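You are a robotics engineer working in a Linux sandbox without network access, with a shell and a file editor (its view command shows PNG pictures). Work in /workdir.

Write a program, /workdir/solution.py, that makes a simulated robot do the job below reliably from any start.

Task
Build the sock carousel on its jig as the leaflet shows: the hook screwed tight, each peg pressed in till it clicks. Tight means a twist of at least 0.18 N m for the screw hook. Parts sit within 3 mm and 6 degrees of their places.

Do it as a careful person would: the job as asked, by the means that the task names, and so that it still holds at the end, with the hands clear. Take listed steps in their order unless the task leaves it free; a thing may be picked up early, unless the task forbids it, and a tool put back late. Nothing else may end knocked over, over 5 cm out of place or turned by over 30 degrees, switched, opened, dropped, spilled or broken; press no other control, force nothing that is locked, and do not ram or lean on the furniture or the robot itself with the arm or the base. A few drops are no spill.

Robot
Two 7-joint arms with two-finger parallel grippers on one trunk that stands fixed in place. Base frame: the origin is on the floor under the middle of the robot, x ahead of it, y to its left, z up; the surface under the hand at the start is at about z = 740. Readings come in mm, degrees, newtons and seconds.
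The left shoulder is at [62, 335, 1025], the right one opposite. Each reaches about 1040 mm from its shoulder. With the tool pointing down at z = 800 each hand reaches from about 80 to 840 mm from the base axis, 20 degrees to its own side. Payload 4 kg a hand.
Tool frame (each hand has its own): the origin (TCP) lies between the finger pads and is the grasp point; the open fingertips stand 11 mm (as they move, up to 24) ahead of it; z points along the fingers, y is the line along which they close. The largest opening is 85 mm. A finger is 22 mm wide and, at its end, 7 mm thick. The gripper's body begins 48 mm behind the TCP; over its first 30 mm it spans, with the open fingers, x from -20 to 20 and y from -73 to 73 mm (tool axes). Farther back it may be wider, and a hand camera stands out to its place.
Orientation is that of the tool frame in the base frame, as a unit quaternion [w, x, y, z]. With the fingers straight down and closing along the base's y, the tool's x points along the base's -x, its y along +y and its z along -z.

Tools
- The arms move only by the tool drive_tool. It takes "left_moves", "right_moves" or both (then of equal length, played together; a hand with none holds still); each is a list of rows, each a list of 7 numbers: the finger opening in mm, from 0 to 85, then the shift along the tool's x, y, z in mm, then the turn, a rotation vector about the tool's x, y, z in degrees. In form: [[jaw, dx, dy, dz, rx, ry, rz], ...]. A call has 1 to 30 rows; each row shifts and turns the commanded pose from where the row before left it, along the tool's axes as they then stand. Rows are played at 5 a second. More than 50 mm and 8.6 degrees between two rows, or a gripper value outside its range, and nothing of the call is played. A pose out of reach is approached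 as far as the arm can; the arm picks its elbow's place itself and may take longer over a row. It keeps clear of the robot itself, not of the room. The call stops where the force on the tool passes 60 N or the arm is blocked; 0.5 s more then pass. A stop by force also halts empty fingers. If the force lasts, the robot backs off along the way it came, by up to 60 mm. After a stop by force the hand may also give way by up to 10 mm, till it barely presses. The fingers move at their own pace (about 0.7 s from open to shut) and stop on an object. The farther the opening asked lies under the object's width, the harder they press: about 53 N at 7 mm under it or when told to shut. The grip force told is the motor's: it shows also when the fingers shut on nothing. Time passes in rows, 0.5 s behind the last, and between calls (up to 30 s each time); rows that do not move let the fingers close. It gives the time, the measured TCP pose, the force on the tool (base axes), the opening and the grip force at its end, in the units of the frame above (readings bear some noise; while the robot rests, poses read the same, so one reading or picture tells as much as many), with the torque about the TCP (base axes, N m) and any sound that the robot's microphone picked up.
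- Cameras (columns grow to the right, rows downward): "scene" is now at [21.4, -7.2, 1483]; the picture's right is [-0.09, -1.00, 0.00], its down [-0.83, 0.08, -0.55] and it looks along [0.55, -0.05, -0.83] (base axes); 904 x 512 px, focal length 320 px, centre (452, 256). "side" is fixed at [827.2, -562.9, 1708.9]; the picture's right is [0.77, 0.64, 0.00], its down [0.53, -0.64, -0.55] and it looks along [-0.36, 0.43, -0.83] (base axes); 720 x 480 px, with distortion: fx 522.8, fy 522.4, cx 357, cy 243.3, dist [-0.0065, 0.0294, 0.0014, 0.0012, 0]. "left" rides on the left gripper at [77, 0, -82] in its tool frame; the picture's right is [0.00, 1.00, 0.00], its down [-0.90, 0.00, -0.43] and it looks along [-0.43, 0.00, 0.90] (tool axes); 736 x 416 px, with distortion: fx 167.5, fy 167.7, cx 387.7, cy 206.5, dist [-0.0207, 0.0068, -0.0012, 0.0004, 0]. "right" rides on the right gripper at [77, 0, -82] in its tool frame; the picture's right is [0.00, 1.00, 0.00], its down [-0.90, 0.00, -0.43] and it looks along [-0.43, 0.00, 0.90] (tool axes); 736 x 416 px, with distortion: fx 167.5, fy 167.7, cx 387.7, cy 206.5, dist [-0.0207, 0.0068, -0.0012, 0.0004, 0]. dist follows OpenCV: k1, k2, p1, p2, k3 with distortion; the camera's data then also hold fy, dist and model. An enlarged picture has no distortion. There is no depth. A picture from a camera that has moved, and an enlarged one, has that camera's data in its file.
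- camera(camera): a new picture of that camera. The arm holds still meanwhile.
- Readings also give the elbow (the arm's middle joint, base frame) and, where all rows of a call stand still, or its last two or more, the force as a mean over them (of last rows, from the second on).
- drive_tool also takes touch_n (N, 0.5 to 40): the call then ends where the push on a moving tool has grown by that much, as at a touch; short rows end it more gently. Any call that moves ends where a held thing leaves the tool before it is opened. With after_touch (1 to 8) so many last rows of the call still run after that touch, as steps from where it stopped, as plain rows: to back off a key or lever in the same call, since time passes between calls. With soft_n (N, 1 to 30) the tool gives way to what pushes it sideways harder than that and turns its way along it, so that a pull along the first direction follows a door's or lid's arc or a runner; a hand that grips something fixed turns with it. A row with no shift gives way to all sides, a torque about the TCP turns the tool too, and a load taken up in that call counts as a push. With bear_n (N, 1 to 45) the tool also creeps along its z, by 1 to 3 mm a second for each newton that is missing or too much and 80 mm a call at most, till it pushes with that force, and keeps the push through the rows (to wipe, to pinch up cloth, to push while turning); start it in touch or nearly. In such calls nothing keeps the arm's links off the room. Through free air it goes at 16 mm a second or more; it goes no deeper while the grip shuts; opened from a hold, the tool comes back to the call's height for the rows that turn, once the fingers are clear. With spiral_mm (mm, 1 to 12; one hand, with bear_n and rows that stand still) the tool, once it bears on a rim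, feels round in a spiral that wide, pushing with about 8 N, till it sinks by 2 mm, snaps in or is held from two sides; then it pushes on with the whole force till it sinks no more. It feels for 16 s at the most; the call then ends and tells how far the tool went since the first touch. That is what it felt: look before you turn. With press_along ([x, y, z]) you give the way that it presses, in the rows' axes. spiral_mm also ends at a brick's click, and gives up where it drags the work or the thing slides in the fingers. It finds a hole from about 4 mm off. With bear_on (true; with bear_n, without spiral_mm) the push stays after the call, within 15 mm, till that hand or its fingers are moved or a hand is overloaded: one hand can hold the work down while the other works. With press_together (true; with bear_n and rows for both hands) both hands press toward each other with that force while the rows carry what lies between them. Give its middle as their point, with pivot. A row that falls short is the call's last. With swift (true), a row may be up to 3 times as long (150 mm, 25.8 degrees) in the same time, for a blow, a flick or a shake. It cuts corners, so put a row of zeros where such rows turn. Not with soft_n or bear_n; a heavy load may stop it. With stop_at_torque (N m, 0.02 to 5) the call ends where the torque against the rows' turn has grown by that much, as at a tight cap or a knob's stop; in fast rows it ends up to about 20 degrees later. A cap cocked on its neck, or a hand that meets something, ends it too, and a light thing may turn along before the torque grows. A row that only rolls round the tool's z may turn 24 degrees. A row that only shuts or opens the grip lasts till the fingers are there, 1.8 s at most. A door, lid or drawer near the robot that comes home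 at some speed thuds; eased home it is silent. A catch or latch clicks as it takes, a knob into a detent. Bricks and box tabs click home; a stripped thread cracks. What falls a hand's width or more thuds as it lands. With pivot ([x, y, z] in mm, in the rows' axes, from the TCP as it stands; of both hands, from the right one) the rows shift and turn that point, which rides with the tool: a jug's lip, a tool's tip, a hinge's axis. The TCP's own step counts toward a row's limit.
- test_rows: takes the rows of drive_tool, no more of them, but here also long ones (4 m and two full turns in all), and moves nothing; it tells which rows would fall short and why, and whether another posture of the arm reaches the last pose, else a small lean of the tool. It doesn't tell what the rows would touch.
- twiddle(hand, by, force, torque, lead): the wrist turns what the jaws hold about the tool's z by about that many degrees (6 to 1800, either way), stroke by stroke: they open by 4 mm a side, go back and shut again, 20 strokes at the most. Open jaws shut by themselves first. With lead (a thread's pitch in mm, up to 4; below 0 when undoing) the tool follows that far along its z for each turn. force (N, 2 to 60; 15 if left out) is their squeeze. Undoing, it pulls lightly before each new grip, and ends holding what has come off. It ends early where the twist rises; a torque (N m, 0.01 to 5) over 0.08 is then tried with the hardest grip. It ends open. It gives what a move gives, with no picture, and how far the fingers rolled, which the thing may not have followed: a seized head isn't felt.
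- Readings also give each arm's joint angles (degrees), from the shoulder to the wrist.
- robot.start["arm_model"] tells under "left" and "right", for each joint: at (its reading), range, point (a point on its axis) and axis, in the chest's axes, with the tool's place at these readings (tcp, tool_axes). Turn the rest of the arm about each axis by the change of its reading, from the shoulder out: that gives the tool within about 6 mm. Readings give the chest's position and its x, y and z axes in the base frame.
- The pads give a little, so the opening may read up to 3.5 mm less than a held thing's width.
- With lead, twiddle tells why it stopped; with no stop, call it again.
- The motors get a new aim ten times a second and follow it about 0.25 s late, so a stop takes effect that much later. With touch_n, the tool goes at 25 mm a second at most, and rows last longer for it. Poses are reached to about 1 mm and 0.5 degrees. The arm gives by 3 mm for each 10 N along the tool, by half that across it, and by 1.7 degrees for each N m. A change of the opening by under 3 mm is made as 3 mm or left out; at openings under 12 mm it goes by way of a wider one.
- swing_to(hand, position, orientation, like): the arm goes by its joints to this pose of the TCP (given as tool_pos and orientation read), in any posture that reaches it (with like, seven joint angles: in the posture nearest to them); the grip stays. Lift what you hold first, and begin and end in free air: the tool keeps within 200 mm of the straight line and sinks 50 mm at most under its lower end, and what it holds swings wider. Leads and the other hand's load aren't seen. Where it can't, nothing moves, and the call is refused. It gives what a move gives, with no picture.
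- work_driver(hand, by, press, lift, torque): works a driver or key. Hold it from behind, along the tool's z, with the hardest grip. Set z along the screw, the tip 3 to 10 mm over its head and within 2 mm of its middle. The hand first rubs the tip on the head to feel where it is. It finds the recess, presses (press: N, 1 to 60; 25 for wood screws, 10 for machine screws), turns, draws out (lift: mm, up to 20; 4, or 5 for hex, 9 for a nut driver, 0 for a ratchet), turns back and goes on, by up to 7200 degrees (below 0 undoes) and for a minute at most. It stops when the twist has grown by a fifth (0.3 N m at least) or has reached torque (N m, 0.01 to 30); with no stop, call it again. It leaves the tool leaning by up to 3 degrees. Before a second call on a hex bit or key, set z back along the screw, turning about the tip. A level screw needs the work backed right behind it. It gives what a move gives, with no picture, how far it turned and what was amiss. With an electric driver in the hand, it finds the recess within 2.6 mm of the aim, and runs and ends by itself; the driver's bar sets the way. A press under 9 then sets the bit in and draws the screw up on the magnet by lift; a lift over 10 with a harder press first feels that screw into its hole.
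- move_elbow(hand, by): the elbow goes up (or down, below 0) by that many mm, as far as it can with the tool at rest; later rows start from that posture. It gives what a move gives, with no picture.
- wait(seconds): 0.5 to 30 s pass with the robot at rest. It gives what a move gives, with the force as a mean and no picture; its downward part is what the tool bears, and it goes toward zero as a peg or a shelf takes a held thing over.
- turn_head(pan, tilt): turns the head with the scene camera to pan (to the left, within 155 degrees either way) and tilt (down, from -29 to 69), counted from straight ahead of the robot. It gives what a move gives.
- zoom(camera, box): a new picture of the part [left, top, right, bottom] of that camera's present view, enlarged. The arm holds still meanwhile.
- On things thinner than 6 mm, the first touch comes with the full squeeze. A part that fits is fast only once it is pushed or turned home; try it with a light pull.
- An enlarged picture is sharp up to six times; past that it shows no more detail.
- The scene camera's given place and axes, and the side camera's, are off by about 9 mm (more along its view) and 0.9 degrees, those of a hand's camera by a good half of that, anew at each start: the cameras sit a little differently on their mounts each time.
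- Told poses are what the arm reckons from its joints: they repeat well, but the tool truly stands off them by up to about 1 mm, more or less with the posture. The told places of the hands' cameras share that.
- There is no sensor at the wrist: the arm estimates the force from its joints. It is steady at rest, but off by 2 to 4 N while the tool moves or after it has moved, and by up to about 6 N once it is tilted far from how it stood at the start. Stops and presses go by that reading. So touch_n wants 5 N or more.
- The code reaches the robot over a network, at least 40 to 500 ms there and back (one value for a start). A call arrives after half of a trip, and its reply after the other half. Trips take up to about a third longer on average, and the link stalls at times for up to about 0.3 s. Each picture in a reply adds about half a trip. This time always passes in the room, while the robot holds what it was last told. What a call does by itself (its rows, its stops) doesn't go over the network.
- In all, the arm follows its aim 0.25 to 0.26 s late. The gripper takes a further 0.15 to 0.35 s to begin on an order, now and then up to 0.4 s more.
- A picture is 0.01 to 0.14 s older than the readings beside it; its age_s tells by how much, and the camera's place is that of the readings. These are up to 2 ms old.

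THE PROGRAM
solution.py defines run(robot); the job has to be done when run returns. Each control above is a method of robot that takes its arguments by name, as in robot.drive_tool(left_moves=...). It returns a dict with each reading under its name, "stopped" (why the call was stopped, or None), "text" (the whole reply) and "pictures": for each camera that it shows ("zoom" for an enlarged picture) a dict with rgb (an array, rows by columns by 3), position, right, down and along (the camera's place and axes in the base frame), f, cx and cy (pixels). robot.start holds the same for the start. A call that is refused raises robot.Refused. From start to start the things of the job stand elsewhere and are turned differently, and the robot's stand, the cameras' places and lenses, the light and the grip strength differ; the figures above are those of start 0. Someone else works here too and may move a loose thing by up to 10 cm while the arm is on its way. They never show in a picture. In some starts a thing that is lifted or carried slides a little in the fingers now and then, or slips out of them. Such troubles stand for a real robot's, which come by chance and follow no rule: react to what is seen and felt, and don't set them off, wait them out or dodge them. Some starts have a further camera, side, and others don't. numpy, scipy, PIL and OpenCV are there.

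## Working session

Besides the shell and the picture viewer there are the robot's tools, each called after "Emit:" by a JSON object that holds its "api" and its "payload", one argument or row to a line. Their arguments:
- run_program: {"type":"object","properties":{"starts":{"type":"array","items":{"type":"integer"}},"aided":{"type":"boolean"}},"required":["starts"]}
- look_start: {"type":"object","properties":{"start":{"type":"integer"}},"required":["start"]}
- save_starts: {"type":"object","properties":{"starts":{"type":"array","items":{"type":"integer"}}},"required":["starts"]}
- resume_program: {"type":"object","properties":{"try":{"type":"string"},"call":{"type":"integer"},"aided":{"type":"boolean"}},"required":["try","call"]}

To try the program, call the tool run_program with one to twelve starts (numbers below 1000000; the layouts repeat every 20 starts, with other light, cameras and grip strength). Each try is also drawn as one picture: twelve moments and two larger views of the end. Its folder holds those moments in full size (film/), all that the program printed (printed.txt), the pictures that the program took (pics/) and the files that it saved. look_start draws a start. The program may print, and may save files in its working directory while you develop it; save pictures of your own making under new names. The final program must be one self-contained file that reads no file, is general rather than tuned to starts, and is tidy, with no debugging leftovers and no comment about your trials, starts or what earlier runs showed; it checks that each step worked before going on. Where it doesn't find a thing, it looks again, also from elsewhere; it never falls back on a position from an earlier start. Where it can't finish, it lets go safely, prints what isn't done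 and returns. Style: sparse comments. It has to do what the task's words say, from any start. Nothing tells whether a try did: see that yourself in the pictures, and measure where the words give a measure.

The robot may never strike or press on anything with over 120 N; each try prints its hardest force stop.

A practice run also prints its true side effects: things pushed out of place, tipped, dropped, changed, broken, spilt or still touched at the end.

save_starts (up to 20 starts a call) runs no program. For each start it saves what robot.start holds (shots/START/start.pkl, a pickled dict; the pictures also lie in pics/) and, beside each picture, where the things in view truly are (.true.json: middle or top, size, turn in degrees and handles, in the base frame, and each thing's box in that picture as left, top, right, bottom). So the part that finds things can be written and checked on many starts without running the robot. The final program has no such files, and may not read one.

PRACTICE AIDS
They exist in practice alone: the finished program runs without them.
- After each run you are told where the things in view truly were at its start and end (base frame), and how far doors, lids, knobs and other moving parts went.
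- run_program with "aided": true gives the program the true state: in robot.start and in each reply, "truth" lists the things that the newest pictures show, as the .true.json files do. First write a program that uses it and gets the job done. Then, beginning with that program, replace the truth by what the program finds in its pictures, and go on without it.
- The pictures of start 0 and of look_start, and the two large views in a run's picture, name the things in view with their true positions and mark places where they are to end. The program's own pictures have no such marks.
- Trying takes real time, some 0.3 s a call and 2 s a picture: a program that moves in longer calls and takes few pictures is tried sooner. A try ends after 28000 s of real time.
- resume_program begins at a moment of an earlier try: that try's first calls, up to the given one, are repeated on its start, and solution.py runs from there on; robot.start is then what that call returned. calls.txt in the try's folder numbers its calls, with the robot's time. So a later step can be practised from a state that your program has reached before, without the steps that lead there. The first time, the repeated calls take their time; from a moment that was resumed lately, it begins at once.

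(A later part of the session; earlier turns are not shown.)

Emit:
{"api": "run_program", "payload": {
  "starts": [100,101,102,103,104,105,106,107,108,109,110,111]
}}

```text
start 100: the program ran to its end; ended at 1021 s after 682 calls; force stops 0; side effects: none; picture: runs/039_start100/film.png
truly, at the start (base frame, mm): carousel hub middle [621.0, -120.0, 763.0], turned 48.0 degrees; carousel arm middle [403.0, 220.0, 746.0], turned 57.0 degrees; carousel arm middle [657.0, 194.0, 746.0], turned -67.0 degrees; carousel arm middle [517.0, 270.0, 746.0], turned -108.0 degrees; carousel arm middle [725.0, 437.0, 746.0], turned -78.0 degrees; hub cover middle [487.0, -458.0, 745.0], turned 24.0 degrees; red hanging peg middle [410.0, -183.0, 787.0], turned -87.0 degrees; yellow hanging peg middle [473.0, -229.0, 787.0], turned -87.0 degrees; red hanging peg middle [475.0, -279.0, 787.0], turned -87.0 degrees; yellow hanging peg middle [419.0, -333.0, 787.0], turned -87.0 degrees; red hanging peg middle [413.0, -233.0, 787.0], turned -87.0 degrees; yellow hanging peg middle [470.0, -179.0, 787.0], turned -87.0 degrees; red hanging peg middle [416.0, -283.0, 787.0], turned -87.0 degrees; yellow hanging peg middle [478.0, -329.0, 787.0], turned -87.0 degrees; screw hook middle [581.0, -246.0, 751.0], turned 168.0 degrees; peg rest middle [444.0, -256.0, 775.0], turned -87.0 degrees
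truly, at the end (base frame, mm): carousel hub middle [514.0, 50.0, 833.0], turned 135.0 degrees; carousel arm middle [575.0, -11.0, 828.0], turned -45.0 degrees; carousel arm middle [453.0, -11.0, 828.0], turned -135.0 degrees; carousel arm middle [574.0, 111.0, 828.0], turned 45.0 degrees; carousel arm middle [453.0, 111.0, 828.0], turned 135.0 degrees; hub cover middle [513.0, 51.0, 839.0], turned -129.0 degrees; red hanging peg middle [577.0, 113.0, 811.0], turned 45.0 degrees; yellow hanging peg middle [414.0, -50.0, 811.0], turned 46.0 degrees; red hanging peg middle [578.0, -14.0, 811.0], turned -43.0 degrees; yellow hanging peg middle [414.0, 151.0, 811.0], turned -43.0 degrees; red hanging peg middle [450.0, -14.0, 811.0], turned 46.0 degrees; yellow hanging peg middle [614.0, 150.0, 811.0], turned 45.0 degrees; red hanging peg middle [450.0, 114.0, 811.0], turned 136.0 degrees; yellow hanging peg middle [615.0, -50.0, 811.0], turned -44.0 degrees; screw hook middle [513.0, 51.0, 885.0], turned 156.0 degrees; peg rest middle [444.0, -256.0, 775.0], turned -87.0 degrees
[672] The carousel is built.
[682] real 2412s robot 1020.7 calls 682 views 131

start 101: the program ran to its end; ended at 2595 s after 2314 calls; force stops 0; side effects: none; picture: runs/039_start101/film.png
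truly, at the start (base frame, mm): carousel hub middle [640.0, -13.0, 763.0], turned 86.0 degrees; carousel arm middle [455.0, 357.0, 746.0], turned -172.0 degrees; carousel arm middle [314.0, 304.0, 746.0], turned 90.0 degrees; carousel arm middle [447.0, 215.0, 746.0], turned -120.0 degrees; carousel arm middle [573.0, 226.0, 746.0], turned 41.0 degrees; hub cover middle [710.0, -257.0, 745.0], turned -79.0 degrees; red hanging peg middle [471.0, -215.0, 787.0], turned -80.0 degrees; yellow hanging peg middle [539.0, -253.0, 787.0], turned -80.0 degrees; red hanging peg middle [548.0, -303.0, 787.0], turned -80.0 degrees; yellow hanging peg middle [498.0, -363.0, 787.0], turned -80.0 degrees; red hanging peg middle [480.0, -264.0, 787.0], turned -80.0 degrees; yellow hanging peg middle [530.0, -204.0, 787.0], turned -80.0 degrees; red hanging peg middle [489.0, -313.0, 787.0], turned -80.0 degrees; yellow hanging peg middle [557.0, -352.0, 787.0], turned -80.0 degrees; screw hook middle [445.0, -485.0, 751.0], turned -96.0 degrees; peg rest middle [514.0, -283.0, 775.0], turned -80.0 degrees
truly, at the end (base frame, mm): carousel hub middle [640.0, -13.0, 763.0], turned 86.0 degrees; carousel arm middle [455.0, 357.0, 746.0], turned -172.0 degrees; carousel arm middle [314.0, 304.0, 746.0], turned 90.0 degrees; carousel arm middle [447.0, 215.0, 746.0], turned -120.0 degrees; carousel arm middle [573.0, 226.0, 746.0], turned 41.0 degrees; hub cover middle [710.0, -257.0, 745.0], turned -79.0 degrees; red hanging peg middle [471.0, -215.0, 787.0], turned -80.0 degrees; yellow hanging peg middle [539.0, -253.0, 787.0], turned -80.0 degrees; red hanging peg middle [548.0, -303.0, 787.0], turned -80.0 degrees; yellow hanging peg middle [498.0, -363.0, 787.0], turned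 -80.0 degrees; red hanging peg middle [480.0, -264.0, 787.0], turned -80.0 degrees; yellow hanging peg middle [530.0, -204.0, 787.0], turned -80.0 degrees; red hanging peg middle [489.0, -313.0, 787.0], turned -80.0 degrees; yellow hanging peg middle [557.0, -352.0, 787.0], turned -80.0 degrees; screw hook middle [445.0, -485.0, 751.0], turned -96.0 degrees; peg rest middle [514.0, -283.0, 775.0], turned -80.0 degrees
[288] Trying again: the left hand finds too few places to look from.
[443] Trying again: the left hand finds too few places to look from.
[598] Trying again: the left hand finds too few places to look from.
[755] Trying again: the left hand finds too few places to look from.
[912] Trying again: the left hand finds too few places to look from.
[1067] Trying again: the left hand finds too few places to look from.
[1222] Trying again: the left hand finds too few places to look from.
[1379] Trying again: the left hand finds too few places to look from.
[1534] Trying again: the left hand finds too few places to look from.
[1689] Trying again: the left hand finds too few places to look from.
[1844] Trying again: the left hand finds too few places to look from.
[1999] Trying again: the left hand finds too few places to look from.
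[2154] Trying again: the left hand finds too few places to look from.
[2309] Trying again: the left hand finds too few places to look from.
[2309] Stopped: one step failed again and again. Not done: hub, arm, arm, arm, arm, cover, hook, red peg, red peg, red peg, red peg, yellow peg, yellow peg, yellow peg, yellow peg
[2314] real 4264s robot 2594.6 calls 2314 views 336

start 102: the program ran to its end; ended at 995 s after 643 calls; force stops 0; side effects: none; picture: runs/039_start102/film.png
truly, at the start (base frame, mm): carousel hub middle [494.0, -275.0, 763.0], turned -48.0 degrees; carousel arm middle [226.0, 167.0, 746.0], turned -113.0 degrees; carousel arm middle [574.0, 167.0, 746.0], turned -112.0 degrees; carousel arm middle [385.0, 333.0, 746.0], turned -64.0 degrees; carousel arm middle [399.0, 134.0, 746.0], turned -3.0 degrees; hub cover middle [243.0, -345.0, 745.0], turned -142.0 degrees; red hanging peg middle [334.0, -297.0, 787.0], turned -85.0 degrees; yellow hanging peg middle [397.0, -342.0, 787.0], turned -85.0 degrees; red hanging peg middle [401.0, -392.0, 787.0], turned -85.0 degrees; yellow hanging peg middle [345.0, -447.0, 787.0], turned -85.0 degrees; red hanging peg middle [338.0, -347.0, 787.0], turned -85.0 degrees; yellow hanging peg middle [393.0, -293.0, 787.0], turned -85.0 degrees; red hanging peg middle [341.0, -397.0, 787.0], turned -85.0 degrees; yellow hanging peg middle [405.0, -442.0, 787.0], turned -85.0 degrees; screw hook middle [539.0, -449.0, 751.0], turned -11.0 degrees; peg rest middle [369.0, -370.0, 775.0], turned -85.0 degrees
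truly, at the end (base frame, mm): carousel hub middle [363.0, -49.0, 833.0], turned -46.0 degrees; carousel arm middle [303.0, 11.0, 828.0], turned 135.0 degrees; carousel arm middle [302.0, -110.0, 828.0], turned -135.0 degrees; carousel arm middle [424.0, -110.0, 828.0], turned -45.0 degrees; carousel arm middle [424.0, 11.0, 828.0], turned 45.0 degrees; hub cover middle [362.0, -49.0, 839.0], turned -175.0 degrees; red hanging peg middle [299.0, -113.0, 811.0], turned -136.0 degrees; yellow hanging peg middle [464.0, -149.0, 811.0], turned -49.0 degrees; red hanging peg middle [427.0, -113.0, 811.0], turned -44.0 degrees; yellow hanging peg middle [262.0, -150.0, 811.0], turned 43.0 degrees; red hanging peg middle [300.0, 14.0, 811.0], turned 133.0 degrees; yellow hanging peg middle [263.0, 51.0, 811.0], turned -47.0 degrees; red hanging peg middle [426.0, 14.0, 811.0], turned 43.0 degrees; yellow hanging peg middle [463.0, 50.0, 811.0], turned 43.0 degrees; screw hook middle [362.0, -50.0, 885.0], turned -160.0 degrees; peg rest middle [369.0, -370.0, 775.0], turned -85.0 degrees
[633] The carousel is built.
[643] real 2278s robot 994.6 calls 643 views 125

start 103: the program ran to its end; ended at 1090 s after 703 calls; force stops 0; side effects: none; picture: runs/039_start103/film.png
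truly, at the start (base frame, mm): carousel hub middle [340.0, -133.0, 763.0], turned -144.0 degrees; carousel arm middle [366.0, 289.0, 746.0], turned 60.0 degrees; carousel arm middle [266.0, 203.0, 746.0], turned 77.0 degrees; carousel arm middle [461.0, 362.0, 746.0], turned -88.0 degrees; carousel arm middle [578.0, 284.0, 746.0], turned -59.0 degrees; hub cover middle [369.0, -414.0, 745.0], turned -161.0 degrees; red hanging peg middle [437.0, -152.0, 787.0], turned -89.0 degrees; yellow hanging peg middle [498.0, -201.0, 787.0], turned -89.0 degrees; red hanging peg middle [499.0, -251.0, 787.0], turned -89.0 degrees; yellow hanging peg middle [440.0, -302.0, 787.0], turned -89.0 degrees; red hanging peg middle [438.0, -202.0, 787.0], turned -89.0 degrees; yellow hanging peg middle [497.0, -151.0, 787.0], turned -89.0 degrees; red hanging peg middle [439.0, -252.0, 787.0], turned -89.0 degrees; yellow hanging peg middle [500.0, -301.0, 787.0], turned -89.0 degrees; screw hook middle [612.0, -135.0, 751.0], turned -21.0 degrees; peg rest middle [468.0, -227.0, 775.0], turned -89.0 degrees
truly, at the end (base frame, mm): carousel hub middle [413.0, 50.0, 833.0], turned -48.0 degrees; carousel arm middle [353.0, 111.0, 828.0], turned 136.0 degrees; carousel arm middle [475.0, 111.0, 828.0], turned 45.0 degrees; carousel arm middle [352.0, -10.0, 828.0], turned -134.0 degrees; carousel arm middle [474.0, -11.0, 828.0], turned -44.0 degrees; hub cover middle [413.0, 51.0, 839.0], turned 171.0 degrees; red hanging peg middle [478.0, 114.0, 811.0], turned 43.0 degrees; yellow hanging peg middle [313.0, -51.0, 811.0], turned 47.0 degrees; red hanging peg middle [350.0, 114.0, 811.0], turned -44.0 degrees; yellow hanging peg middle [514.0, -50.0, 811.0], turned 136.0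 degrees; red hanging peg middle [349.0, -13.0, 811.0], turned 46.0 degrees; yellow hanging peg middle [514.0, 151.0, 811.0], turned 45.0 degrees; red hanging peg middle [477.0, -14.0, 811.0], turned -44.0 degrees; yellow hanging peg middle [313.0, 150.0, 811.0], turned 136.0 degrees; screw hook middle [412.0, 50.0, 885.0], turned -137.0 degrees; peg rest middle [468.0, -227.0, 775.0], turned -89.0 degrees
[139] Trying again: the arm isn't where it was.
[693] The carousel is built.
[703] real 2412s robot 1089.6 calls 703 views 136

start 104: the program ran to its end; ended at 1256 s after 750 calls; force stops 0; side effects: none; picture: runs/039_start104/film.png
truly, at the start (base frame, mm): carousel hub middle [589.0, -112.0, 763.0], turned 114.0 degrees; carousel arm middle [493.0, 245.0, 746.0], turned -80.0 degrees; carousel arm middle [620.0, 342.0, 746.0], turned 63.0 degrees; carousel arm middle [580.0, 109.0, 746.0], turned -59.0 degrees; carousel arm middle [345.0, 232.0, 746.0], turned 63.0 degrees; hub cover middle [279.0, -395.0, 745.0], turned -84.0 degrees; red hanging peg middle [401.0, -182.0, 787.0], turned -102.0 degrees; yellow hanging peg middle [449.0, -244.0, 787.0], turned -102.0 degrees; red hanging peg middle [439.0, -292.0, 787.0], turned -102.0 degrees; yellow hanging peg middle [369.0, -328.0, 787.0], turned -102.0 degrees; red hanging peg middle [391.0, -231.0, 787.0], turned -102.0 degrees; yellow hanging peg middle [460.0, -195.0, 787.0], turned -102.0 degrees; red hanging peg middle [380.0, -280.0, 787.0], turned -102.0 degrees; yellow hanging peg middle [428.0, -341.0, 787.0], turned -102.0 degrees; screw hook middle [528.0, -490.0, 751.0], turned 178.0 degrees; peg rest middle [415.0, -262.0, 775.0], turned -102.0 degrees
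truly, at the end (base frame, mm): carousel hub middle [413.0, 0.0, 833.0], turned 134.0 degrees; carousel arm middle [352.0, -60.0, 828.0], turned -136.0 degrees; carousel arm middle [474.0, -61.0, 828.0], turned -45.0 degrees; carousel arm middle [474.0, 61.0, 828.0], turned 45.0 degrees; carousel arm middle [352.0, 61.0, 828.0], turned 135.0 degrees; hub cover middle [412.0, 0.0, 839.0], turned -40.0 degrees; red hanging peg middle [349.0, 64.0, 811.0], turned -46.0 degrees; yellow hanging peg middle [513.0, -100.0, 811.0], turned -48.0 degrees; red hanging peg middle [477.0, 63.0, 811.0], turned 43.0 degrees; yellow hanging peg middle [312.0, -99.0, 811.0], turned 42.0 degrees; red hanging peg middle [477.0, -63.0, 811.0], turned -48.0 degrees; yellow hanging peg middle [313.0, 101.0, 811.0], turned 132.0 degrees; red hanging peg middle [349.0, -63.0, 811.0], turned -138.0 degrees; yellow hanging peg middle [514.0, 100.0, 811.0], turned 44.0 degrees; screw hook middle [413.0, -1.0, 885.0], turned -121.0 degrees; peg rest middle [415.0, -262.0, 775.0], turned -102.0 degrees
[69] Trying again: the hub isn't where it was.
[192] Trying again: the arm has slipped in or out of the right hand.
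[740] The carousel is built.
[750] real 2678s robot 1255.7 calls 750 views 152

start 105: the program ran to its end; ended at 1217 s after 782 calls; force stops 0; side effects: none; picture: runs/039_start105/film.png
truly, at the start (base frame, mm): carousel hub middle [258.0, -79.0, 763.0], turned 175.0 degrees; carousel arm middle [280.0, 426.0, 746.0], turned -29.0 degrees; carousel arm middle [422.0, 306.0, 746.0], turned -4.0 degrees; carousel arm middle [393.0, 434.0, 746.0], turned 88.0 degrees; carousel arm middle [539.0, 433.0, 746.0], turned -87.0 degrees; hub cover middle [624.0, -229.0, 745.0], turned 156.0 degrees; red hanging peg middle [344.0, -113.0, 787.0], turned -76.0 degrees; yellow hanging peg middle [415.0, -147.0, 787.0], turned -76.0 degrees; red hanging peg middle [426.0, -196.0, 787.0], turned -76.0 degrees; yellow hanging peg middle [380.0, -259.0, 787.0], turned -76.0 degrees; red hanging peg middle [356.0, -162.0, 787.0], turned -76.0 degrees; yellow hanging peg middle [403.0, -99.0, 787.0], turned -76.0 degrees; red hanging peg middle [368.0, -210.0, 787.0], turned -76.0 degrees; yellow hanging peg middle [438.0, -244.0, 787.0], turned -76.0 degrees; screw hook middle [552.0, -108.0, 751.0], turned 128.0 degrees; peg rest middle [391.0, -179.0, 775.0], turned -76.0 degrees
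truly, at the end (base frame, mm): carousel hub middle [364.0, 150.0, 833.0], turned -135.0 degrees; carousel arm middle [303.0, 89.0, 828.0], turned -135.0 degrees; carousel arm middle [425.0, 89.0, 828.0], turned -44.0 degrees; carousel arm middle [424.0, 210.0, 828.0], turned 46.0 degrees; carousel arm middle [303.0, 211.0, 828.0], turned 136.0 degrees; hub cover middle [363.0, 149.0, 839.0], turned -116.0 degrees; red hanging peg middle [300.0, 87.0, 811.0], turned -136.0 degrees; yellow hanging peg middle [463.0, 250.0, 811.0], turned 45.0 degrees; red hanging peg middle [300.0, 213.0, 811.0], turned 139.0 degrees; yellow hanging peg middle [263.0, 50.0, 811.0], turned 48.0 degrees; red hanging peg middle [427.0, 86.0, 811.0], turned -46.0 degrees; yellow hanging peg middle [465.0, 50.0, 811.0], turned -46.0 degrees; red hanging peg middle [427.0, 213.0, 811.0], turned 44.0 degrees; yellow hanging peg middle [263.0, 250.0, 811.0], turned 138.0 degrees; screw hook middle [364.0, 149.0, 885.0], turned -60.0 degrees; peg rest middle [391.0, -179.0, 775.0], turned -76.0 degrees
[176] Trying again: the cover isn't where it was.
[254] Trying again: the hands can't meet to pass the hook.
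[317] Trying again: the hook doesn't go in.
[772] The carousel is built.
[782] real 2707s robot 1216.9 calls 782 views 158

start 106: the program ran to its end; ended at 1277 s after 736 calls; force stops 0; side effects: none; picture: runs/039_start106/film.png
truly, at the start (base frame, mm): carousel hub middle [598.0, -140.0, 763.0], turned -175.0 degrees; carousel arm middle [400.0, 325.0, 746.0], turned 84.0 degrees; carousel arm middle [669.0, 205.0, 746.0], turned 163.0 degrees; carousel arm middle [491.0, 337.0, 746.0], turned 96.0 degrees; carousel arm middle [593.0, 470.0, 746.0], turned -123.0 degrees; hub cover middle [681.0, -300.0, 745.0], turned 121.0 degrees; red hanging peg middle [464.0, -165.0, 787.0], turned -92.0 degrees; yellow hanging peg middle [523.0, -217.0, 787.0], turned -92.0 degrees; red hanging peg middle [521.0, -267.0, 787.0], turned -92.0 degrees; yellow hanging peg middle [459.0, -315.0, 787.0], turned -92.0 degrees; red hanging peg middle [463.0, -215.0, 787.0], turned -92.0 degrees; yellow hanging peg middle [524.0, -167.0, 787.0], turned -92.0 degrees; red hanging peg middle [461.0, -265.0, 787.0], turned -92.0 degrees; yellow hanging peg middle [519.0, -317.0, 787.0], turned -92.0 degrees; screw hook middle [389.0, -256.0, 751.0], turned 3.0 degrees; peg rest middle [492.0, -241.0, 775.0], turned -92.0 degrees
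truly, at the end (base frame, mm): carousel hub middle [513.0, 50.0, 833.0], turned -138.0 degrees; carousel arm middle [574.0, -11.0, 828.0], turned -44.0 degrees; carousel arm middle [452.0, -9.0, 828.0], turned -135.0 degrees; carousel arm middle [574.0, 110.0, 828.0], turned 45.0 degrees; carousel arm middle [453.0, 111.0, 828.0], turned 135.0 degrees; hub cover middle [513.0, 49.0, 839.0], turned 86.0 degrees; red hanging peg middle [577.0, 113.0, 811.0], turned 45.0 degrees; yellow hanging peg middle [413.0, -49.0, 811.0], turned 43.0 degrees; red hanging peg middle [577.0, -13.0, 811.0], turned -47.0 degrees; yellow hanging peg middle [413.0, 150.0, 811.0], turned 132.0 degrees; red hanging peg middle [449.0, -12.0, 811.0], turned 44.0 degrees; yellow hanging peg middle [614.0, 150.0, 811.0], turned 48.0 degrees; red hanging peg middle [450.0, 114.0, 811.0], turned 138.0 degrees; yellow hanging peg middle [614.0, -50.0, 811.0], turned 136.0 degrees; screw hook middle [513.0, 51.0, 885.0], turned 112.0 degrees; peg rest middle [492.0, -241.0, 775.0], turned -92.0 degrees
[726] The carousel is built.
[736] real 2905s robot 1276.7 calls 736 views 137

start 107: the program ran to its end; ended at 1646 s after 846 calls; force stops 0; side effects: none; picture: runs/039_start107/film.png
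truly, at the start (base frame, mm): carousel hub middle [554.0, -89.0, 763.0], turned -72.0 degrees; carousel arm middle [290.0, 349.0, 746.0], turned 93.0 degrees; carousel arm middle [367.0, 482.0, 746.0], turned 111.0 degrees; carousel arm middle [443.0, 328.0, 746.0], turned 100.0 degrees; carousel arm middle [565.0, 215.0, 746.0], turned -77.0 degrees; hub cover middle [531.0, -217.0, 745.0], turned 103.0 degrees; red hanging peg middle [362.0, -176.0, 787.0], turned -95.0 degrees; yellow hanging peg middle [418.0, -230.0, 787.0], turned -95.0 degrees; red hanging peg middle [413.0, -280.0, 787.0], turned -95.0 degrees; yellow hanging peg middle [349.0, -325.0, 787.0], turned -95.0 degrees; red hanging peg middle [358.0, -225.0, 787.0], turned -95.0 degrees; yellow hanging peg middle [422.0, -181.0, 787.0], turned -95.0 degrees; red hanging peg middle [354.0, -275.0, 787.0], turned -95.0 degrees; yellow hanging peg middle [409.0, -330.0, 787.0], turned -95.0 degrees; screw hook middle [211.0, -164.0, 751.0], turned 152.0 degrees; peg rest middle [386.0, -253.0, 775.0], turned -95.0 degrees
truly, at the end (base frame, mm): carousel hub middle [363.0, 100.0, 833.0], turned 45.0 degrees; carousel arm middle [303.0, 161.0, 828.0], turned 135.0 degrees; carousel arm middle [302.0, 39.0, 828.0], turned -135.0 degrees; carousel arm middle [424.0, 40.0, 828.0], turned -45.0 degrees; carousel arm middle [424.0, 160.0, 828.0], turned 44.0 degrees; hub cover middle [363.0, 99.0, 839.0], turned -170.0 degrees; red hanging peg middle [427.0, 37.0, 811.0], turned 136.0 degrees; yellow hanging peg middle [464.0, 0.0, 811.0], turned -45.0 degrees; red hanging peg middle [300.0, 163.0, 811.0], turned 136.0 degrees; yellow hanging peg middle [263.0, 0.0, 811.0], turned -136.0 degrees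; red hanging peg middle [427.0, 163.0, 811.0], turned 43.0 degrees; yellow hanging peg middle [464.0, 200.0, 811.0], turned 44.0 degrees; red hanging peg middle [300.0, 36.0, 811.0], turned -135.0 degrees; yellow hanging peg middle [263.0, 200.0, 811.0], turned 136.0 degrees; screw hook middle [362.0, 100.0, 885.0], turned 144.0 degrees; peg rest middle [386.0, -253.0, 775.0], turned -95.0 degrees
[93] Trying again: the arm isn't where it was.
[836] The carousel is built.
[846] real 3362s robot 1646.0 calls 846 views 148

start 108: the program ran to its end; ended at 1403 s after 923 calls; force stops 0; side effects: none; picture: runs/039_start108/film.png
truly, at the start (base frame, mm): carousel hub middle [589.0, -136.0, 763.0], turned 53.0 degrees; carousel arm middle [349.0, 164.0, 746.0], turned -168.0 degrees; carousel arm middle [602.0, 40.0, 746.0], turned 79.0 degrees; carousel arm middle [324.0, 316.0, 746.0], turned -125.0 degrees; carousel arm middle [499.0, 259.0, 746.0], turned 29.0 degrees; hub cover middle [582.0, -291.0, 745.0], turned 172.0 degrees; red hanging peg middle [361.0, -237.0, 787.0], turned -115.0 degrees; yellow hanging peg middle [394.0, -308.0, 787.0], turned -115.0 degrees; red hanging peg middle [373.0, -353.0, 787.0], turned -115.0 degrees; yellow hanging peg middle [298.0, -373.0, 787.0], turned -115.0 degrees; red hanging peg middle [340.0, -282.0, 787.0], turned -115.0 degrees; yellow hanging peg middle [415.0, -262.0, 787.0], turned -115.0 degrees; red hanging peg middle [319.0, -328.0, 787.0], turned -115.0 degrees; yellow hanging peg middle [352.0, -398.0, 787.0], turned -115.0 degrees; screw hook middle [565.0, -404.0, 751.0], turned -62.0 degrees; peg rest middle [356.0, -318.0, 775.0], turned -115.0 degrees
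truly, at the end (base frame, mm): carousel hub middle [413.0, 0.0, 833.0], turned 132.0 degrees; carousel arm middle [353.0, 61.0, 828.0], turned 136.0 degrees; carousel arm middle [474.0, -61.0, 828.0], turned -44.0 degrees; carousel arm middle [352.0, -61.0, 828.0], turned -134.0 degrees; carousel arm middle [474.0, 60.0, 828.0], turned 45.0 degrees; hub cover middle [412.0, 1.0, 839.0], turned -109.0 degrees; red hanging peg middle [477.0, -64.0, 811.0], turned -41.0 degrees; yellow hanging peg middle [514.0, 100.0, 811.0], turned -135.0 degrees; red hanging peg middle [350.0, 64.0, 811.0], turned 134.0 degrees; yellow hanging peg middle [313.0, -101.0, 811.0], turned 48.0 degrees; red hanging peg middle [349.0, -63.0, 811.0], turned -134.0 degrees; yellow hanging peg middle [514.0, -100.0, 811.0], turned -45.0 degrees; red hanging peg middle [477.0, 63.0, 811.0], turned 45.0 degrees; yellow hanging peg middle [313.0, 100.0, 811.0], turned 137.0 degrees; screw hook middle [412.0, 0.0, 885.0], turned 170.0 degrees; peg rest middle [356.0, -318.0, 775.0], turned -115.0 degrees
[745] Trying again: the yellow peg doesn't go in.
[793] Trying again: the yellow peg may have tipped over.
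[913] The carousel is built.
[923] real 2995s robot 1403.1 calls 923 views 170

start 109: the program ran to its end; ended at 3016 s after 1951 calls; force stops 0; side effects: none; picture: runs/039_start109/film.png
truly, at the start (base frame, mm): carousel hub middle [413.0, -471.0, 763.0], turned -44.0 degrees; carousel arm middle [422.0, 275.0, 746.0], turned -103.0 degrees; carousel arm middle [504.0, 422.0, 746.0], turned 111.0 degrees; carousel arm middle [342.0, 331.0, 746.0], turned 101.0 degrees; carousel arm middle [626.0, 271.0, 746.0], turned 70.0 degrees; hub cover middle [663.0, -71.0, 745.0], turned -139.0 degrees; red hanging peg middle [349.0, -148.0, 787.0], turned -75.0 degrees; yellow hanging peg middle [419.0, -182.0, 787.0], turned -75.0 degrees; red hanging peg middle [432.0, -230.0, 787.0], turned -75.0 degrees; yellow hanging peg middle [386.0, -293.0, 787.0], turned -75.0 degrees; red hanging peg middle [361.0, -197.0, 787.0], turned -75.0 degrees; yellow hanging peg middle [407.0, -133.0, 787.0], turned -75.0 degrees; red hanging peg middle [374.0, -245.0, 787.0], turned -75.0 degrees; yellow hanging peg middle [444.0, -278.0, 787.0], turned -75.0 degrees; screw hook middle [578.0, -208.0, 751.0], turned 57.0 degrees; peg rest middle [396.0, -213.0, 775.0], turned -75.0 degrees
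truly, at the end (base frame, mm): carousel hub middle [464.0, 50.0, 833.0], turned 135.0 degrees; carousel arm middle [524.0, 111.0, 828.0], turned 45.0 degrees; carousel arm middle [524.0, -12.0, 828.0], turned -45.0 degrees; carousel arm middle [403.0, 110.0, 828.0], turned 135.0 degrees; carousel arm middle [403.0, -11.0, 828.0], turned -135.0 degrees; hub cover middle [748.0, -41.0, 745.0], turned -133.0 degrees; red hanging peg middle [349.0, -148.0, 787.0], turned -75.0 degrees; yellow hanging peg middle [419.0, -182.0, 787.0], turned -75.0 degrees; red hanging peg middle [432.0, -230.0, 787.0], turned -75.0 degrees; yellow hanging peg middle [386.0, -293.0, 787.0], turned -75.0 degrees; red hanging peg middle [361.0, -197.0, 787.0], turned -75.0 degrees; yellow hanging peg middle [407.0, -133.0, 787.0], turned -75.0 degrees; red hanging peg middle [374.0, -245.0, 787.0], turned -75.0 degrees; yellow hanging peg middle [444.0, -278.0, 787.0], turned -75.0 degrees; screw hook middle [578.0, -208.0, 751.0], turned 57.0 degrees; peg rest middle [396.0, -213.0, 775.0], turned -75.0 degrees
[144] Trying again: the fingers didn't shut squarely on the arm.
[219] Trying again: the fingers didn't shut squarely on the arm.
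[292] Trying again: the arm isn't where it was.
[345] Trying again: the fingers didn't shut squarely on the arm.
[419] Trying again: the fingers didn't shut squarely on the arm.
[493] Trying again: the fingers didn't shut squarely on the arm.
[568] Trying again: the fingers didn't shut squarely on the arm.
[643] Trying again: the fingers didn't shut squarely on the arm.
[718] Trying again: the fingers didn't shut squarely on the arm.
[792] Trying again: the fingers didn't shut squarely on the arm.
[866] Trying again: the fingers didn't shut squarely on the arm.
[940] Trying again: the fingers didn't shut squarely on the arm.
[1056] Trying again: the fingers didn't shut squarely on the cover.
[1130] Trying again: the fingers didn't shut squarely on the cover.
[1203] Trying again: the fingers didn't shut squarely on the cover.
[1276] Trying again: the fingers didn't shut squarely on the cover.
[1349] Trying again: the fingers didn't shut squarely on the cover.
[1422] Trying again: the fingers didn't shut squarely on the cover.
[1497] Trying again: the fingers didn't shut squarely on the cover.
[1570] Trying again: the fingers didn't shut squarely on the cover.
[1643] Trying again: the fingers didn't shut squarely on the cover.
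[1716] Trying again: the fingers didn't shut squarely on the cover.
[1790] Trying again: the fingers didn't shut squarely on the cover.
[1842] Trying again: the fingers didn't shut squarely on the cover.
[1894] Trying again: the fingers didn't shut squarely on the cover.
[1946] Trying again: the fingers didn't shut squarely on the cover.
[1946] Stopped: one step failed again and again. Not done: cover, hook, red peg, red peg, red peg, red peg, yellow peg, yellow peg, yellow peg, yellow peg
[1951] real 4409s robot 3015.6 calls 1951 views 522

start 110: the program ran to its end; ended at 1168 s after 734 calls; force stops 0; side effects: none; picture: runs/039_start110/film.png
truly, at the start (base frame, mm): carousel hub middle [504.0, -286.0, 763.0], turned 96.0 degrees; carousel arm middle [256.0, 386.0, 746.0], turned -144.0 degrees; carousel arm middle [472.0, 373.0, 746.0], turned -84.0 degrees; carousel arm middle [387.0, 323.0, 746.0], turned -69.0 degrees; carousel arm middle [559.0, 276.0, 746.0], turned -86.0 degrees; hub cover middle [545.0, 28.0, 745.0], turned -174.0 degrees; red hanging peg middle [297.0, -147.0, 787.0], turned -93.0 degrees; yellow hanging peg middle [355.0, -200.0, 787.0], turned -93.0 degrees; red hanging peg middle [352.0, -250.0, 787.0], turned -93.0 degrees; yellow hanging peg middle [290.0, -297.0, 787.0], turned -93.0 degrees; red hanging peg middle [295.0, -197.0, 787.0], turned -93.0 degrees; yellow hanging peg middle [357.0, -150.0, 787.0], turned -93.0 degrees; red hanging peg middle [292.0, -247.0, 787.0], turned -93.0 degrees; yellow hanging peg middle [350.0, -300.0, 787.0], turned -93.0 degrees; screw hook middle [517.0, -107.0, 751.0], turned -11.0 degrees; peg rest middle [323.0, -223.0, 775.0], turned -93.0 degrees
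truly, at the end (base frame, mm): carousel hub middle [363.0, 100.0, 833.0], turned 135.0 degrees; carousel arm middle [302.0, 161.0, 828.0], turned 135.0 degrees; carousel arm middle [424.0, 40.0, 828.0], turned -45.0 degrees; carousel arm middle [424.0, 161.0, 828.0], turned 45.0 degrees; carousel arm middle [303.0, 39.0, 828.0], turned -135.0 degrees; hub cover middle [363.0, 100.0, 839.0], turned -129.0 degrees; red hanging peg middle [300.0, 164.0, 811.0], turned -48.0 degrees; yellow hanging peg middle [464.0, 201.0, 811.0], turned 46.0 degrees; red hanging peg middle [300.0, 36.0, 811.0], turned 46.0 degrees; yellow hanging peg middle [464.0, 0.0, 811.0], turned -44.0 degrees; red hanging peg middle [427.0, 37.0, 811.0], turned -44.0 degrees; yellow hanging peg middle [263.0, 201.0, 811.0], turned -48.0 degrees; red hanging peg middle [427.0, 164.0, 811.0], turned 45.0 degrees; yellow hanging peg middle [263.0, 0.0, 811.0], turned -134.0 degrees; screw hook middle [363.0, 100.0, 885.0], turned 143.0 degrees; peg rest middle [323.0, -224.0, 775.0], turned -93.0 degrees
[111] Trying again: the right hand can't get there that way.
[116] Trying again: the right hand can't get there that way.
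[125] Trying again: the arm isn't where it was.
[724] The carousel is built.
[734] real 2612s robot 1167.9 calls 734 views 138

start 111: the program ran to its end; ended at 1029 s after 707 calls; force stops 0; side effects: none; picture: runs/039_start111/film.png
truly, at the start (base frame, mm): carousel hub middle [693.0, -17.0, 763.0], turned 108.0 degrees; carousel arm middle [558.0, 374.0, 746.0], turned 54.0 degrees; carousel arm middle [380.0, 366.0, 746.0], turned 56.0 degrees; carousel arm middle [703.0, 269.0, 746.0], turned 102.0 degrees; carousel arm middle [565.0, 150.0, 746.0], turned -11.0 degrees; hub cover middle [562.0, -502.0, 745.0], turned 9.0 degrees; red hanging peg middle [498.0, -178.0, 787.0], turned -91.0 degrees; yellow hanging peg middle [557.0, -229.0, 787.0], turned -91.0 degrees; red hanging peg middle [556.0, -279.0, 787.0], turned -91.0 degrees; yellow hanging peg middle [495.0, -328.0, 787.0], turned -91.0 degrees; red hanging peg middle [497.0, -228.0, 787.0], turned -91.0 degrees; yellow hanging peg middle [558.0, -179.0, 787.0], turned -91.0 degrees; red hanging peg middle [496.0, -278.0, 787.0], turned -91.0 degrees; yellow hanging peg middle [555.0, -329.0, 787.0], turned -91.0 degrees; screw hook middle [429.0, -496.0, 751.0], turned -39.0 degrees; peg rest middle [527.0, -253.0, 775.0], turned -91.0 degrees
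truly, at the end (base frame, mm): carousel hub middle [463.0, 0.0, 833.0], turned 135.0 degrees; carousel arm middle [403.0, -61.0, 828.0], turned -134.0 degrees; carousel arm middle [524.0, -61.0, 828.0], turned -45.0 degrees; carousel arm middle [403.0, 61.0, 828.0], turned 135.0 degrees; carousel arm middle [524.0, 60.0, 828.0], turned 45.0 degrees; hub cover middle [462.0, 0.0, 839.0], turned -105.0 degrees; red hanging peg middle [400.0, -63.0, 811.0], turned -135.0 degrees; yellow hanging peg middle [363.0, 100.0, 811.0], turned -47.0 degrees; red hanging peg middle [526.0, 63.0, 811.0], turned 48.0 degrees; yellow hanging peg middle [564.0, -100.0, 811.0], turned -43.0 degrees; red hanging peg middle [400.0, 63.0, 811.0], turned 137.0 degrees; yellow hanging peg middle [364.0, -101.0, 811.0], turned 48.0 degrees; red hanging peg middle [527.0, -63.0, 811.0], turned 136.0 degrees; yellow hanging peg middle [563.0, 100.0, 811.0], turned 47.0 degrees; screw hook middle [463.0, -1.0, 885.0], turned -132.0 degrees; peg rest middle [527.0, -253.0, 775.0], turned -91.0 degrees
[697] The carousel is built.
[707] real 2418s robot 1029.1 calls 707 views 125
```

```bash
cd /workdir && ls runs | tail -15 && wc -l src/*.py && cat work/mk.sh && cat work/dbg2.py
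```

```text
036_start40
037_start44
038_start48
039_start100
039_start101
039_start102
039_start103
039_start104
039_start105
039_start106
039_start107
039_start108
039_start109
039_start110
039_start111
  234 src/a_geo.py
  185 src/b_parts.py
  137 src/c_kinds.py
  233 src/d_view.py
  191 src/e_hand.py
  204 src/f_find.py
  199 src/g_plan.py
  747 src/h_job.py
    8 src/y_run.py
 2138 total
#!/bin/bash
cd /workdir; cat src/[a-y]_*.py "$@" > solution.py; python -c "compile(open('solution.py').read(),'s','exec')"; wc -l solution.py


# ======== development only
import pickle, time, traceback, os
np.set_printoptions(precision=2, suppress=True, linewidth=200)
VIEWS, FITS, STUDIES, TRUTH, JOB, LAST, REL, STATES = [], [], [], [], [], {}, {}, {}
def ps(T): return f"{T[:3,3]} rv{rotvec(T)}"
def dump(): pickle.dump(dict(views=VIEWS, fits=FITS, truth=TRUTH, states=STATES, studies=STUDIES), open('log2.pkl', 'wb'))
NCALL = [0]; SABOTAGE = False
_out = open('trace.txt', 'w'); _print = print
def print(*a):
    _print(*a, file=_out, flush=True)
    if not str(a[0]).startswith((' ', '[')): _print(f'[{NCALL[0]}]', *a)
NAMES = {'hub': 'carousel hub', 'arm': 'carousel arm', 'cover': 'hub cover', 'hook': 'screw hook', 'red peg': 'red', 'yellow peg': 'yellow'}
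def _kn(k): return next(n for n in KINDS if KINDS[n] is k)
def _sh(s): return (s.solids, s.corners)
def _wrap():
    global fit, stray_pose, traces, sits
    z0, d0, f0, s0, tr0, si0 = Hand.zoom, Hand.drive, fit, stray_pose, traces, sits
    def zoom(self, middle, share):
        v = z0(self, middle, share); v.n = len(VIEWS)
        VIEWS.append(dict(png=cv2.imencode('.jpg', v.rgb, [1, 97])[1], f=v.f, centre=v.centre, told=v.told, pose=v.pose, solids=v.mask.solids, corners=v.mask.corners, side=self.side, gap=self.gap, call=NCALL[0], truth=LAST.get('truth')))
        return v
    def drive(self, rows, **o):
        r = d0(self, rows, **o)
        st = str(r['stopped'])
        if r['stopped'] or r.get('heard') or 'out of reach' in r['text']:
            st = 'touch' if 'changed by as much' in st else 'torque' if 'torque grew' in st else st[:150]
            print(f"      [{NCALL[0]}] t{r['t']} {self.side} {self.pose[:3,3]} F{self.read('force')} gap {self.gap} heard {r.get('heard')} {'OUT OF REACH' if 'out of reach' in r['text'] else ''} {st}")
        return r
    def fit2(views, shape, T, spread=FLAT, reaches=FINE):
        T2, s = f0(views, shape, T, spread, reaches)
        who = [f.name for f in traceback.extract_stack()[-7:-1]]
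        v = views[0]
        if not {'lying', 'refine', 'stray_pose'} & set(who):
            p, _ = v.visible(shape, T2)
            who = [w for w in who if w not in ('match', 'best_lie', 'sits', 'sits2', '<listcomp>', '<genexpr>')][-1]
            FITS.append(dict(view=v.n, who=who, T0=T, T=T2, share=s, px=v.project(apply(T2, p)).astype(np.float32)))
            e = sum(w.explained(shape, T2) for w in views)
            print(f"    v{v.n} {who} {ps(inv(T) @ T2)} {s:.2f} x {e[0] / (e[1] + 1e-6):.2f}")
        return T2, s
    def stray(views, kind, spot, alike):
        t = time.time(); r = s0(views, kind, spot, alike)
        STUDIES.append(dict(what='stray', views=[(v.n, _sh(v.mask)) for v in views], kind=_kn(kind), spot=spot, alike=_sh(alike), r=r))
        tru = [(x['centre'], x['tilt']) for v in views for x in VIEWS[v.n]['truth'] or [] if x['name'].startswith(NAMES[kind.name])]
        tru = min(tru, key=lambda x: np.linalg.norm(spot - x[0]), default=None)
        print(f"  study#{len(STUDIES) - 1} {kind.name} v{views[0].n}.. spot {spot.round()} score {r[0]:.2f}", r[1] is not None and f"mid {apply(r[1], (kind.shape.cloud.min(0) + kind.shape.cloud.max(0)) / 2)} tilt {tilt(r[1]):.0f}", 'true', tru, f'{time.time() - t:.0f}s')
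        return r
    def traces2(views, colour, alike):
        r = tr0(views, colour, alike)
        STUDIES.append(dict(what='traces', views=[(v.n, _sh(v.mask)) for v in views], colour=colour, alike=_sh(alike), r=r))
        print(f"  traces#{len(STUDIES) - 1} {colour}", [x.round().tolist() for x in r])
        return r
    Hand.zoom, Hand.drive, fit, stray_pose, traces = zoom, drive, fit2, stray, traces2
    def traced(cls, name, after=None):
        f = getattr(cls, name)
        def g(self, *a, **k):
            tag = ' '.join(x.side if isinstance(x, Hand) else x.kind.name + (f'#{self.seats.index(x)}' if isinstance(x, Seat) else '') if hasattr(x, 'kind') else '' for x in a)
            print(f"[{NCALL[0]}] t{LAST.get('t')} {name} {tag}")
            r = f(self, *a, **k)
            if after: after(self, r, *a)
            return r
        setattr(cls, name, g)
    traced(Bench, 'survey', lambda j, r: print('   ', [(p.kind.name, *p.pose[:3, 3].round().astype(int).tolist(), round(tilt(p.pose))) for p in j.loose if p.lie or tilt(p.pose) > 5 or p.kind.shape is not PEG], ''.join(p.kind.name[0] for p in j.loose if p.kind.shape is PEG), 'missing', [k.name for k in j.missing()]))
    traced(Bench, 'review', lambda j, r: print('   ', ''.join('.fD'[s.filled + s.done] for s in j.seats)))
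    traced(Bench, 'calibrate', lambda j, r, h: print('   mount', ps(h.mount), 'jig', ps(inv(j.jig) @ h.jig)))
    traced(Carrier, 'grasp', lambda j, h, *a: print('    pick', h.side, h.part.kind.name, h.pose[:3, 3], 'gap', h.read('finger_gap'), 'lean', round(tilt(h.pose @ FLIP)), 'posture', np.round(h.posture(h.pose))))
    traced(Builder, 'insert', lambda j, r, h, *a: print('    miss', (h.pose - r @ h.hold.pose @ h.bias)[:3, 3], 'F', h.force, 'posture', np.round(h.posture(h.pose))))
    for n in ('pass_on', 'set_down', 'extract'): traced(Carrier, n)
    traced(Builder, 'screw'); traced(Builder, 'press')
    sw = Hand.swing
    def swing(self, T, j):
        a = self.read('joint angles'); sw(self, T, j); print('  swing', self.side, a, '->', self.read('joint angles'), self.reply['stopped'])
    Hand.swing = swing
    t0 = Builder.twist
    def twist(self, hand, angle, *a, **k):
        r = t0(self, hand, angle, *a, **k)
        if angle > 0: print(f"      twist {angle:.0f} {hand.pose[:3,3]} F{hand.force} Tz {hand.read('torque')[2]} j7 {hand.read('joint angles')[6]} gap {hand.read('finger_gap')} elbow {hand.read('elbow')}")
        return r
    Builder.twist = twist
_wrap()
def tpose(r, side):
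    w, x, y, z = r[side + '_orientation']; T = shift(*r[side + '_tool_pos']); T[:3, :3] = Rotation.from_quat([x, y, z, w]).as_matrix(); return T
def watch(r, name):
    TRUTH.append(dict(call=NCALL[0], t=r.get('t'), left=tpose(r, 'left'), right=tpose(r, 'right'), gaps=(r['left_finger_gap'], r['right_finger_gap']), truth=r['truth']))
    for h in JOB[0].hands:
        if not h.part: REL.pop(h.side, None); continue
        T = tpose(r, h.side)
        c = [t for t in r['truth'] if t['name'].startswith(NAMES[h.part.kind.name])]
        if not c: continue
        e = apply(T @ inv(h.hold.pose), (h.part.kind.shape.cloud.min(0) + h.part.kind.shape.cloud.max(0)) / 2)
        t = min(c, key=lambda t: np.linalg.norm(e - t['centre'])); q = apply(inv(T), t['centre'])
        if h.side in REL and np.linalg.norm(q - REL[h.side]) > 2.2: print(f"      TRUTH [{NCALL[0]}] {h.side} {t['name']} in hand {REL[h.side]} -> {q} at {t['centre']} tilt {t['tilt']} gap {r[h.side + '_finger_gap']}"); REL[h.side] = q
        REL.setdefault(h.side, q)
def _pp(p): return p and (_kn(p.kind), p.pose, p.kind.lies.index(p.lie) if p.lie else None, p.stray)
def state(j):
    return pickle.loads(pickle.dumps(dict(jig=j.jig, rest=j.rest, leaflet=j.leaflet, seats=[(s.filled, s.done, s.place) for s in j.seats], loose=[_pp(p) for p in j.loose], doubted=j.doubted,
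        hands=[dict(mount=h.mount, bias=h.bias, jig=h.jig, jaw=h.jaw, part=_pp(h.part), hold=h.part and (h.hold.pose, h.hold.width), lens={k: h.lens[k] for k in ('f', 'cx', 'cy')}) for h in j.hands])))
for _n in ('advance', 'withdraw'):
    def _w(f):
        def g(self, *a): STATES[NCALL[0]] = state(self); return f(self, *a)
        return g
    setattr(Builder, _n, _w(getattr(Builder, _n)))
_init = Bench.__init__
def _i(self, robot): _init(self, robot); JOB.append(self)
Bench.__init__ = _i
KNOWN = [1692.5, 1672.7, 1613.5, 1613.6, 1659.7, 1679.1, 1718.5, 1693.1, 1664.7, 1680.0, 1660.8, 1686.6, 1713.0, 1671.3, 1698.2, 1660.8, 1642.6, 1395.3, 1478.7, 1563.4]
SAB = dict(on=False, left=0, part=None, rows=None)
def sabotage(k):
    """test drops: the fingers are opened on the way"""
    h = JOB[0].holder()
    if not SAB['on'] or not h or f'{h.side}_moves' not in k: return
    rng = SAB['rng']
    if SAB['part'] is not h.part:
        SAB['part'], SAB['rows'] = h.part, None
        SAB['near'] = None
        if SAB['left'] and rng.random() < SAB_P[h.part.kind.name]:
            if rng.random() < SAB_NEAR: SAB['near'] = rng.uniform(120, 230)
            else: SAB['rows'] = int(rng.integers(*SAB_ROWS)) + 3 * (h.part.kind.shape is PEG)
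    rows = k[f'{h.side}_moves'] = [list(r) for r in k[f'{h.side}_moves']]
    if SAB['near'] and 'touch_n' not in k and h.pose[2, 3] > 0:
        T = h.aim
        for i, r in enumerate(rows):
            T = T @ nudge(r[1:])
            if np.linalg.norm((T - JOB[0].jig)[:2, 3]) < SAB['near'] and np.linalg.norm((T - h.aim)[:2, 3]) > 20: SAB['rows'], SAB['near'] = i, None; break
    if SAB['rows'] is None: return
    if 'touch_n' in k: SAB['rows'] = None; return
    if SAB['rows'] < len(rows):
        for r in rows[SAB['rows']:]: r[0] = min(85, h.hold.width + 25)
        print(f'SABOTAGE {h.part.kind.name} row {SAB["rows"]}/{len(rows)} from {h.pose[:3, 3]}'); SAB['rows'] = None; SAB['left'] -= 1
        h.jaw = rows[-1][0]; SAB['fell'] = h
    else: SAB['rows'] -= len(rows)
_ch = Hand.check_hold
def _check(self):
    if SAB.get('fell') is self:
        SAB['fell'] = None; self.grip(0)
    _ch(self)
Hand.check_hold = _check
SAB_P = {'hub': .15, 'arm': .05, 'cover': .25, 'hook': .25, 'red peg': .3, 'yellow peg': .4}; SAB_ROWS = (0, 6); SAB_NEAR = .8
class Spy:
    def __init__(self, robot): self._r = robot; self.start = robot.start; self.Refused = robot.Refused
    def __getattr__(self, name):
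        f = getattr(self._r, name)
        def g(**k):
            NCALL[0] += 1
            if name == 'drive_tool' and JOB: sabotage(k)
            r = f(**k)
            LAST.update({x: r[x] for x in ('t', 'truth') if x in r})
            if 'truth' in r and 'left_tool_pos' in r and JOB: watch(r, name)
            if name == 'test_rows' and 'would fall short' in r['text']: print('      TEST', r['text'][:260].replace('\n', ' '))
            return r
        return g
_run = run
def run(robot):
    t = time.time()
    sig = round(float(np.sum(robot.start['pictures']['left']['position'])), 1)
    if SABOTAGE and sig not in KNOWN: SAB.update(on=True, left=3, rng=np.random.default_rng(int(sig * 10)))
    try: _run(Spy(robot))
    finally: dump(); print(f'real {time.time() - t:.0f}s robot {LAST.get("t")} calls {NCALL[0]} views {len(VIEWS)}')
```

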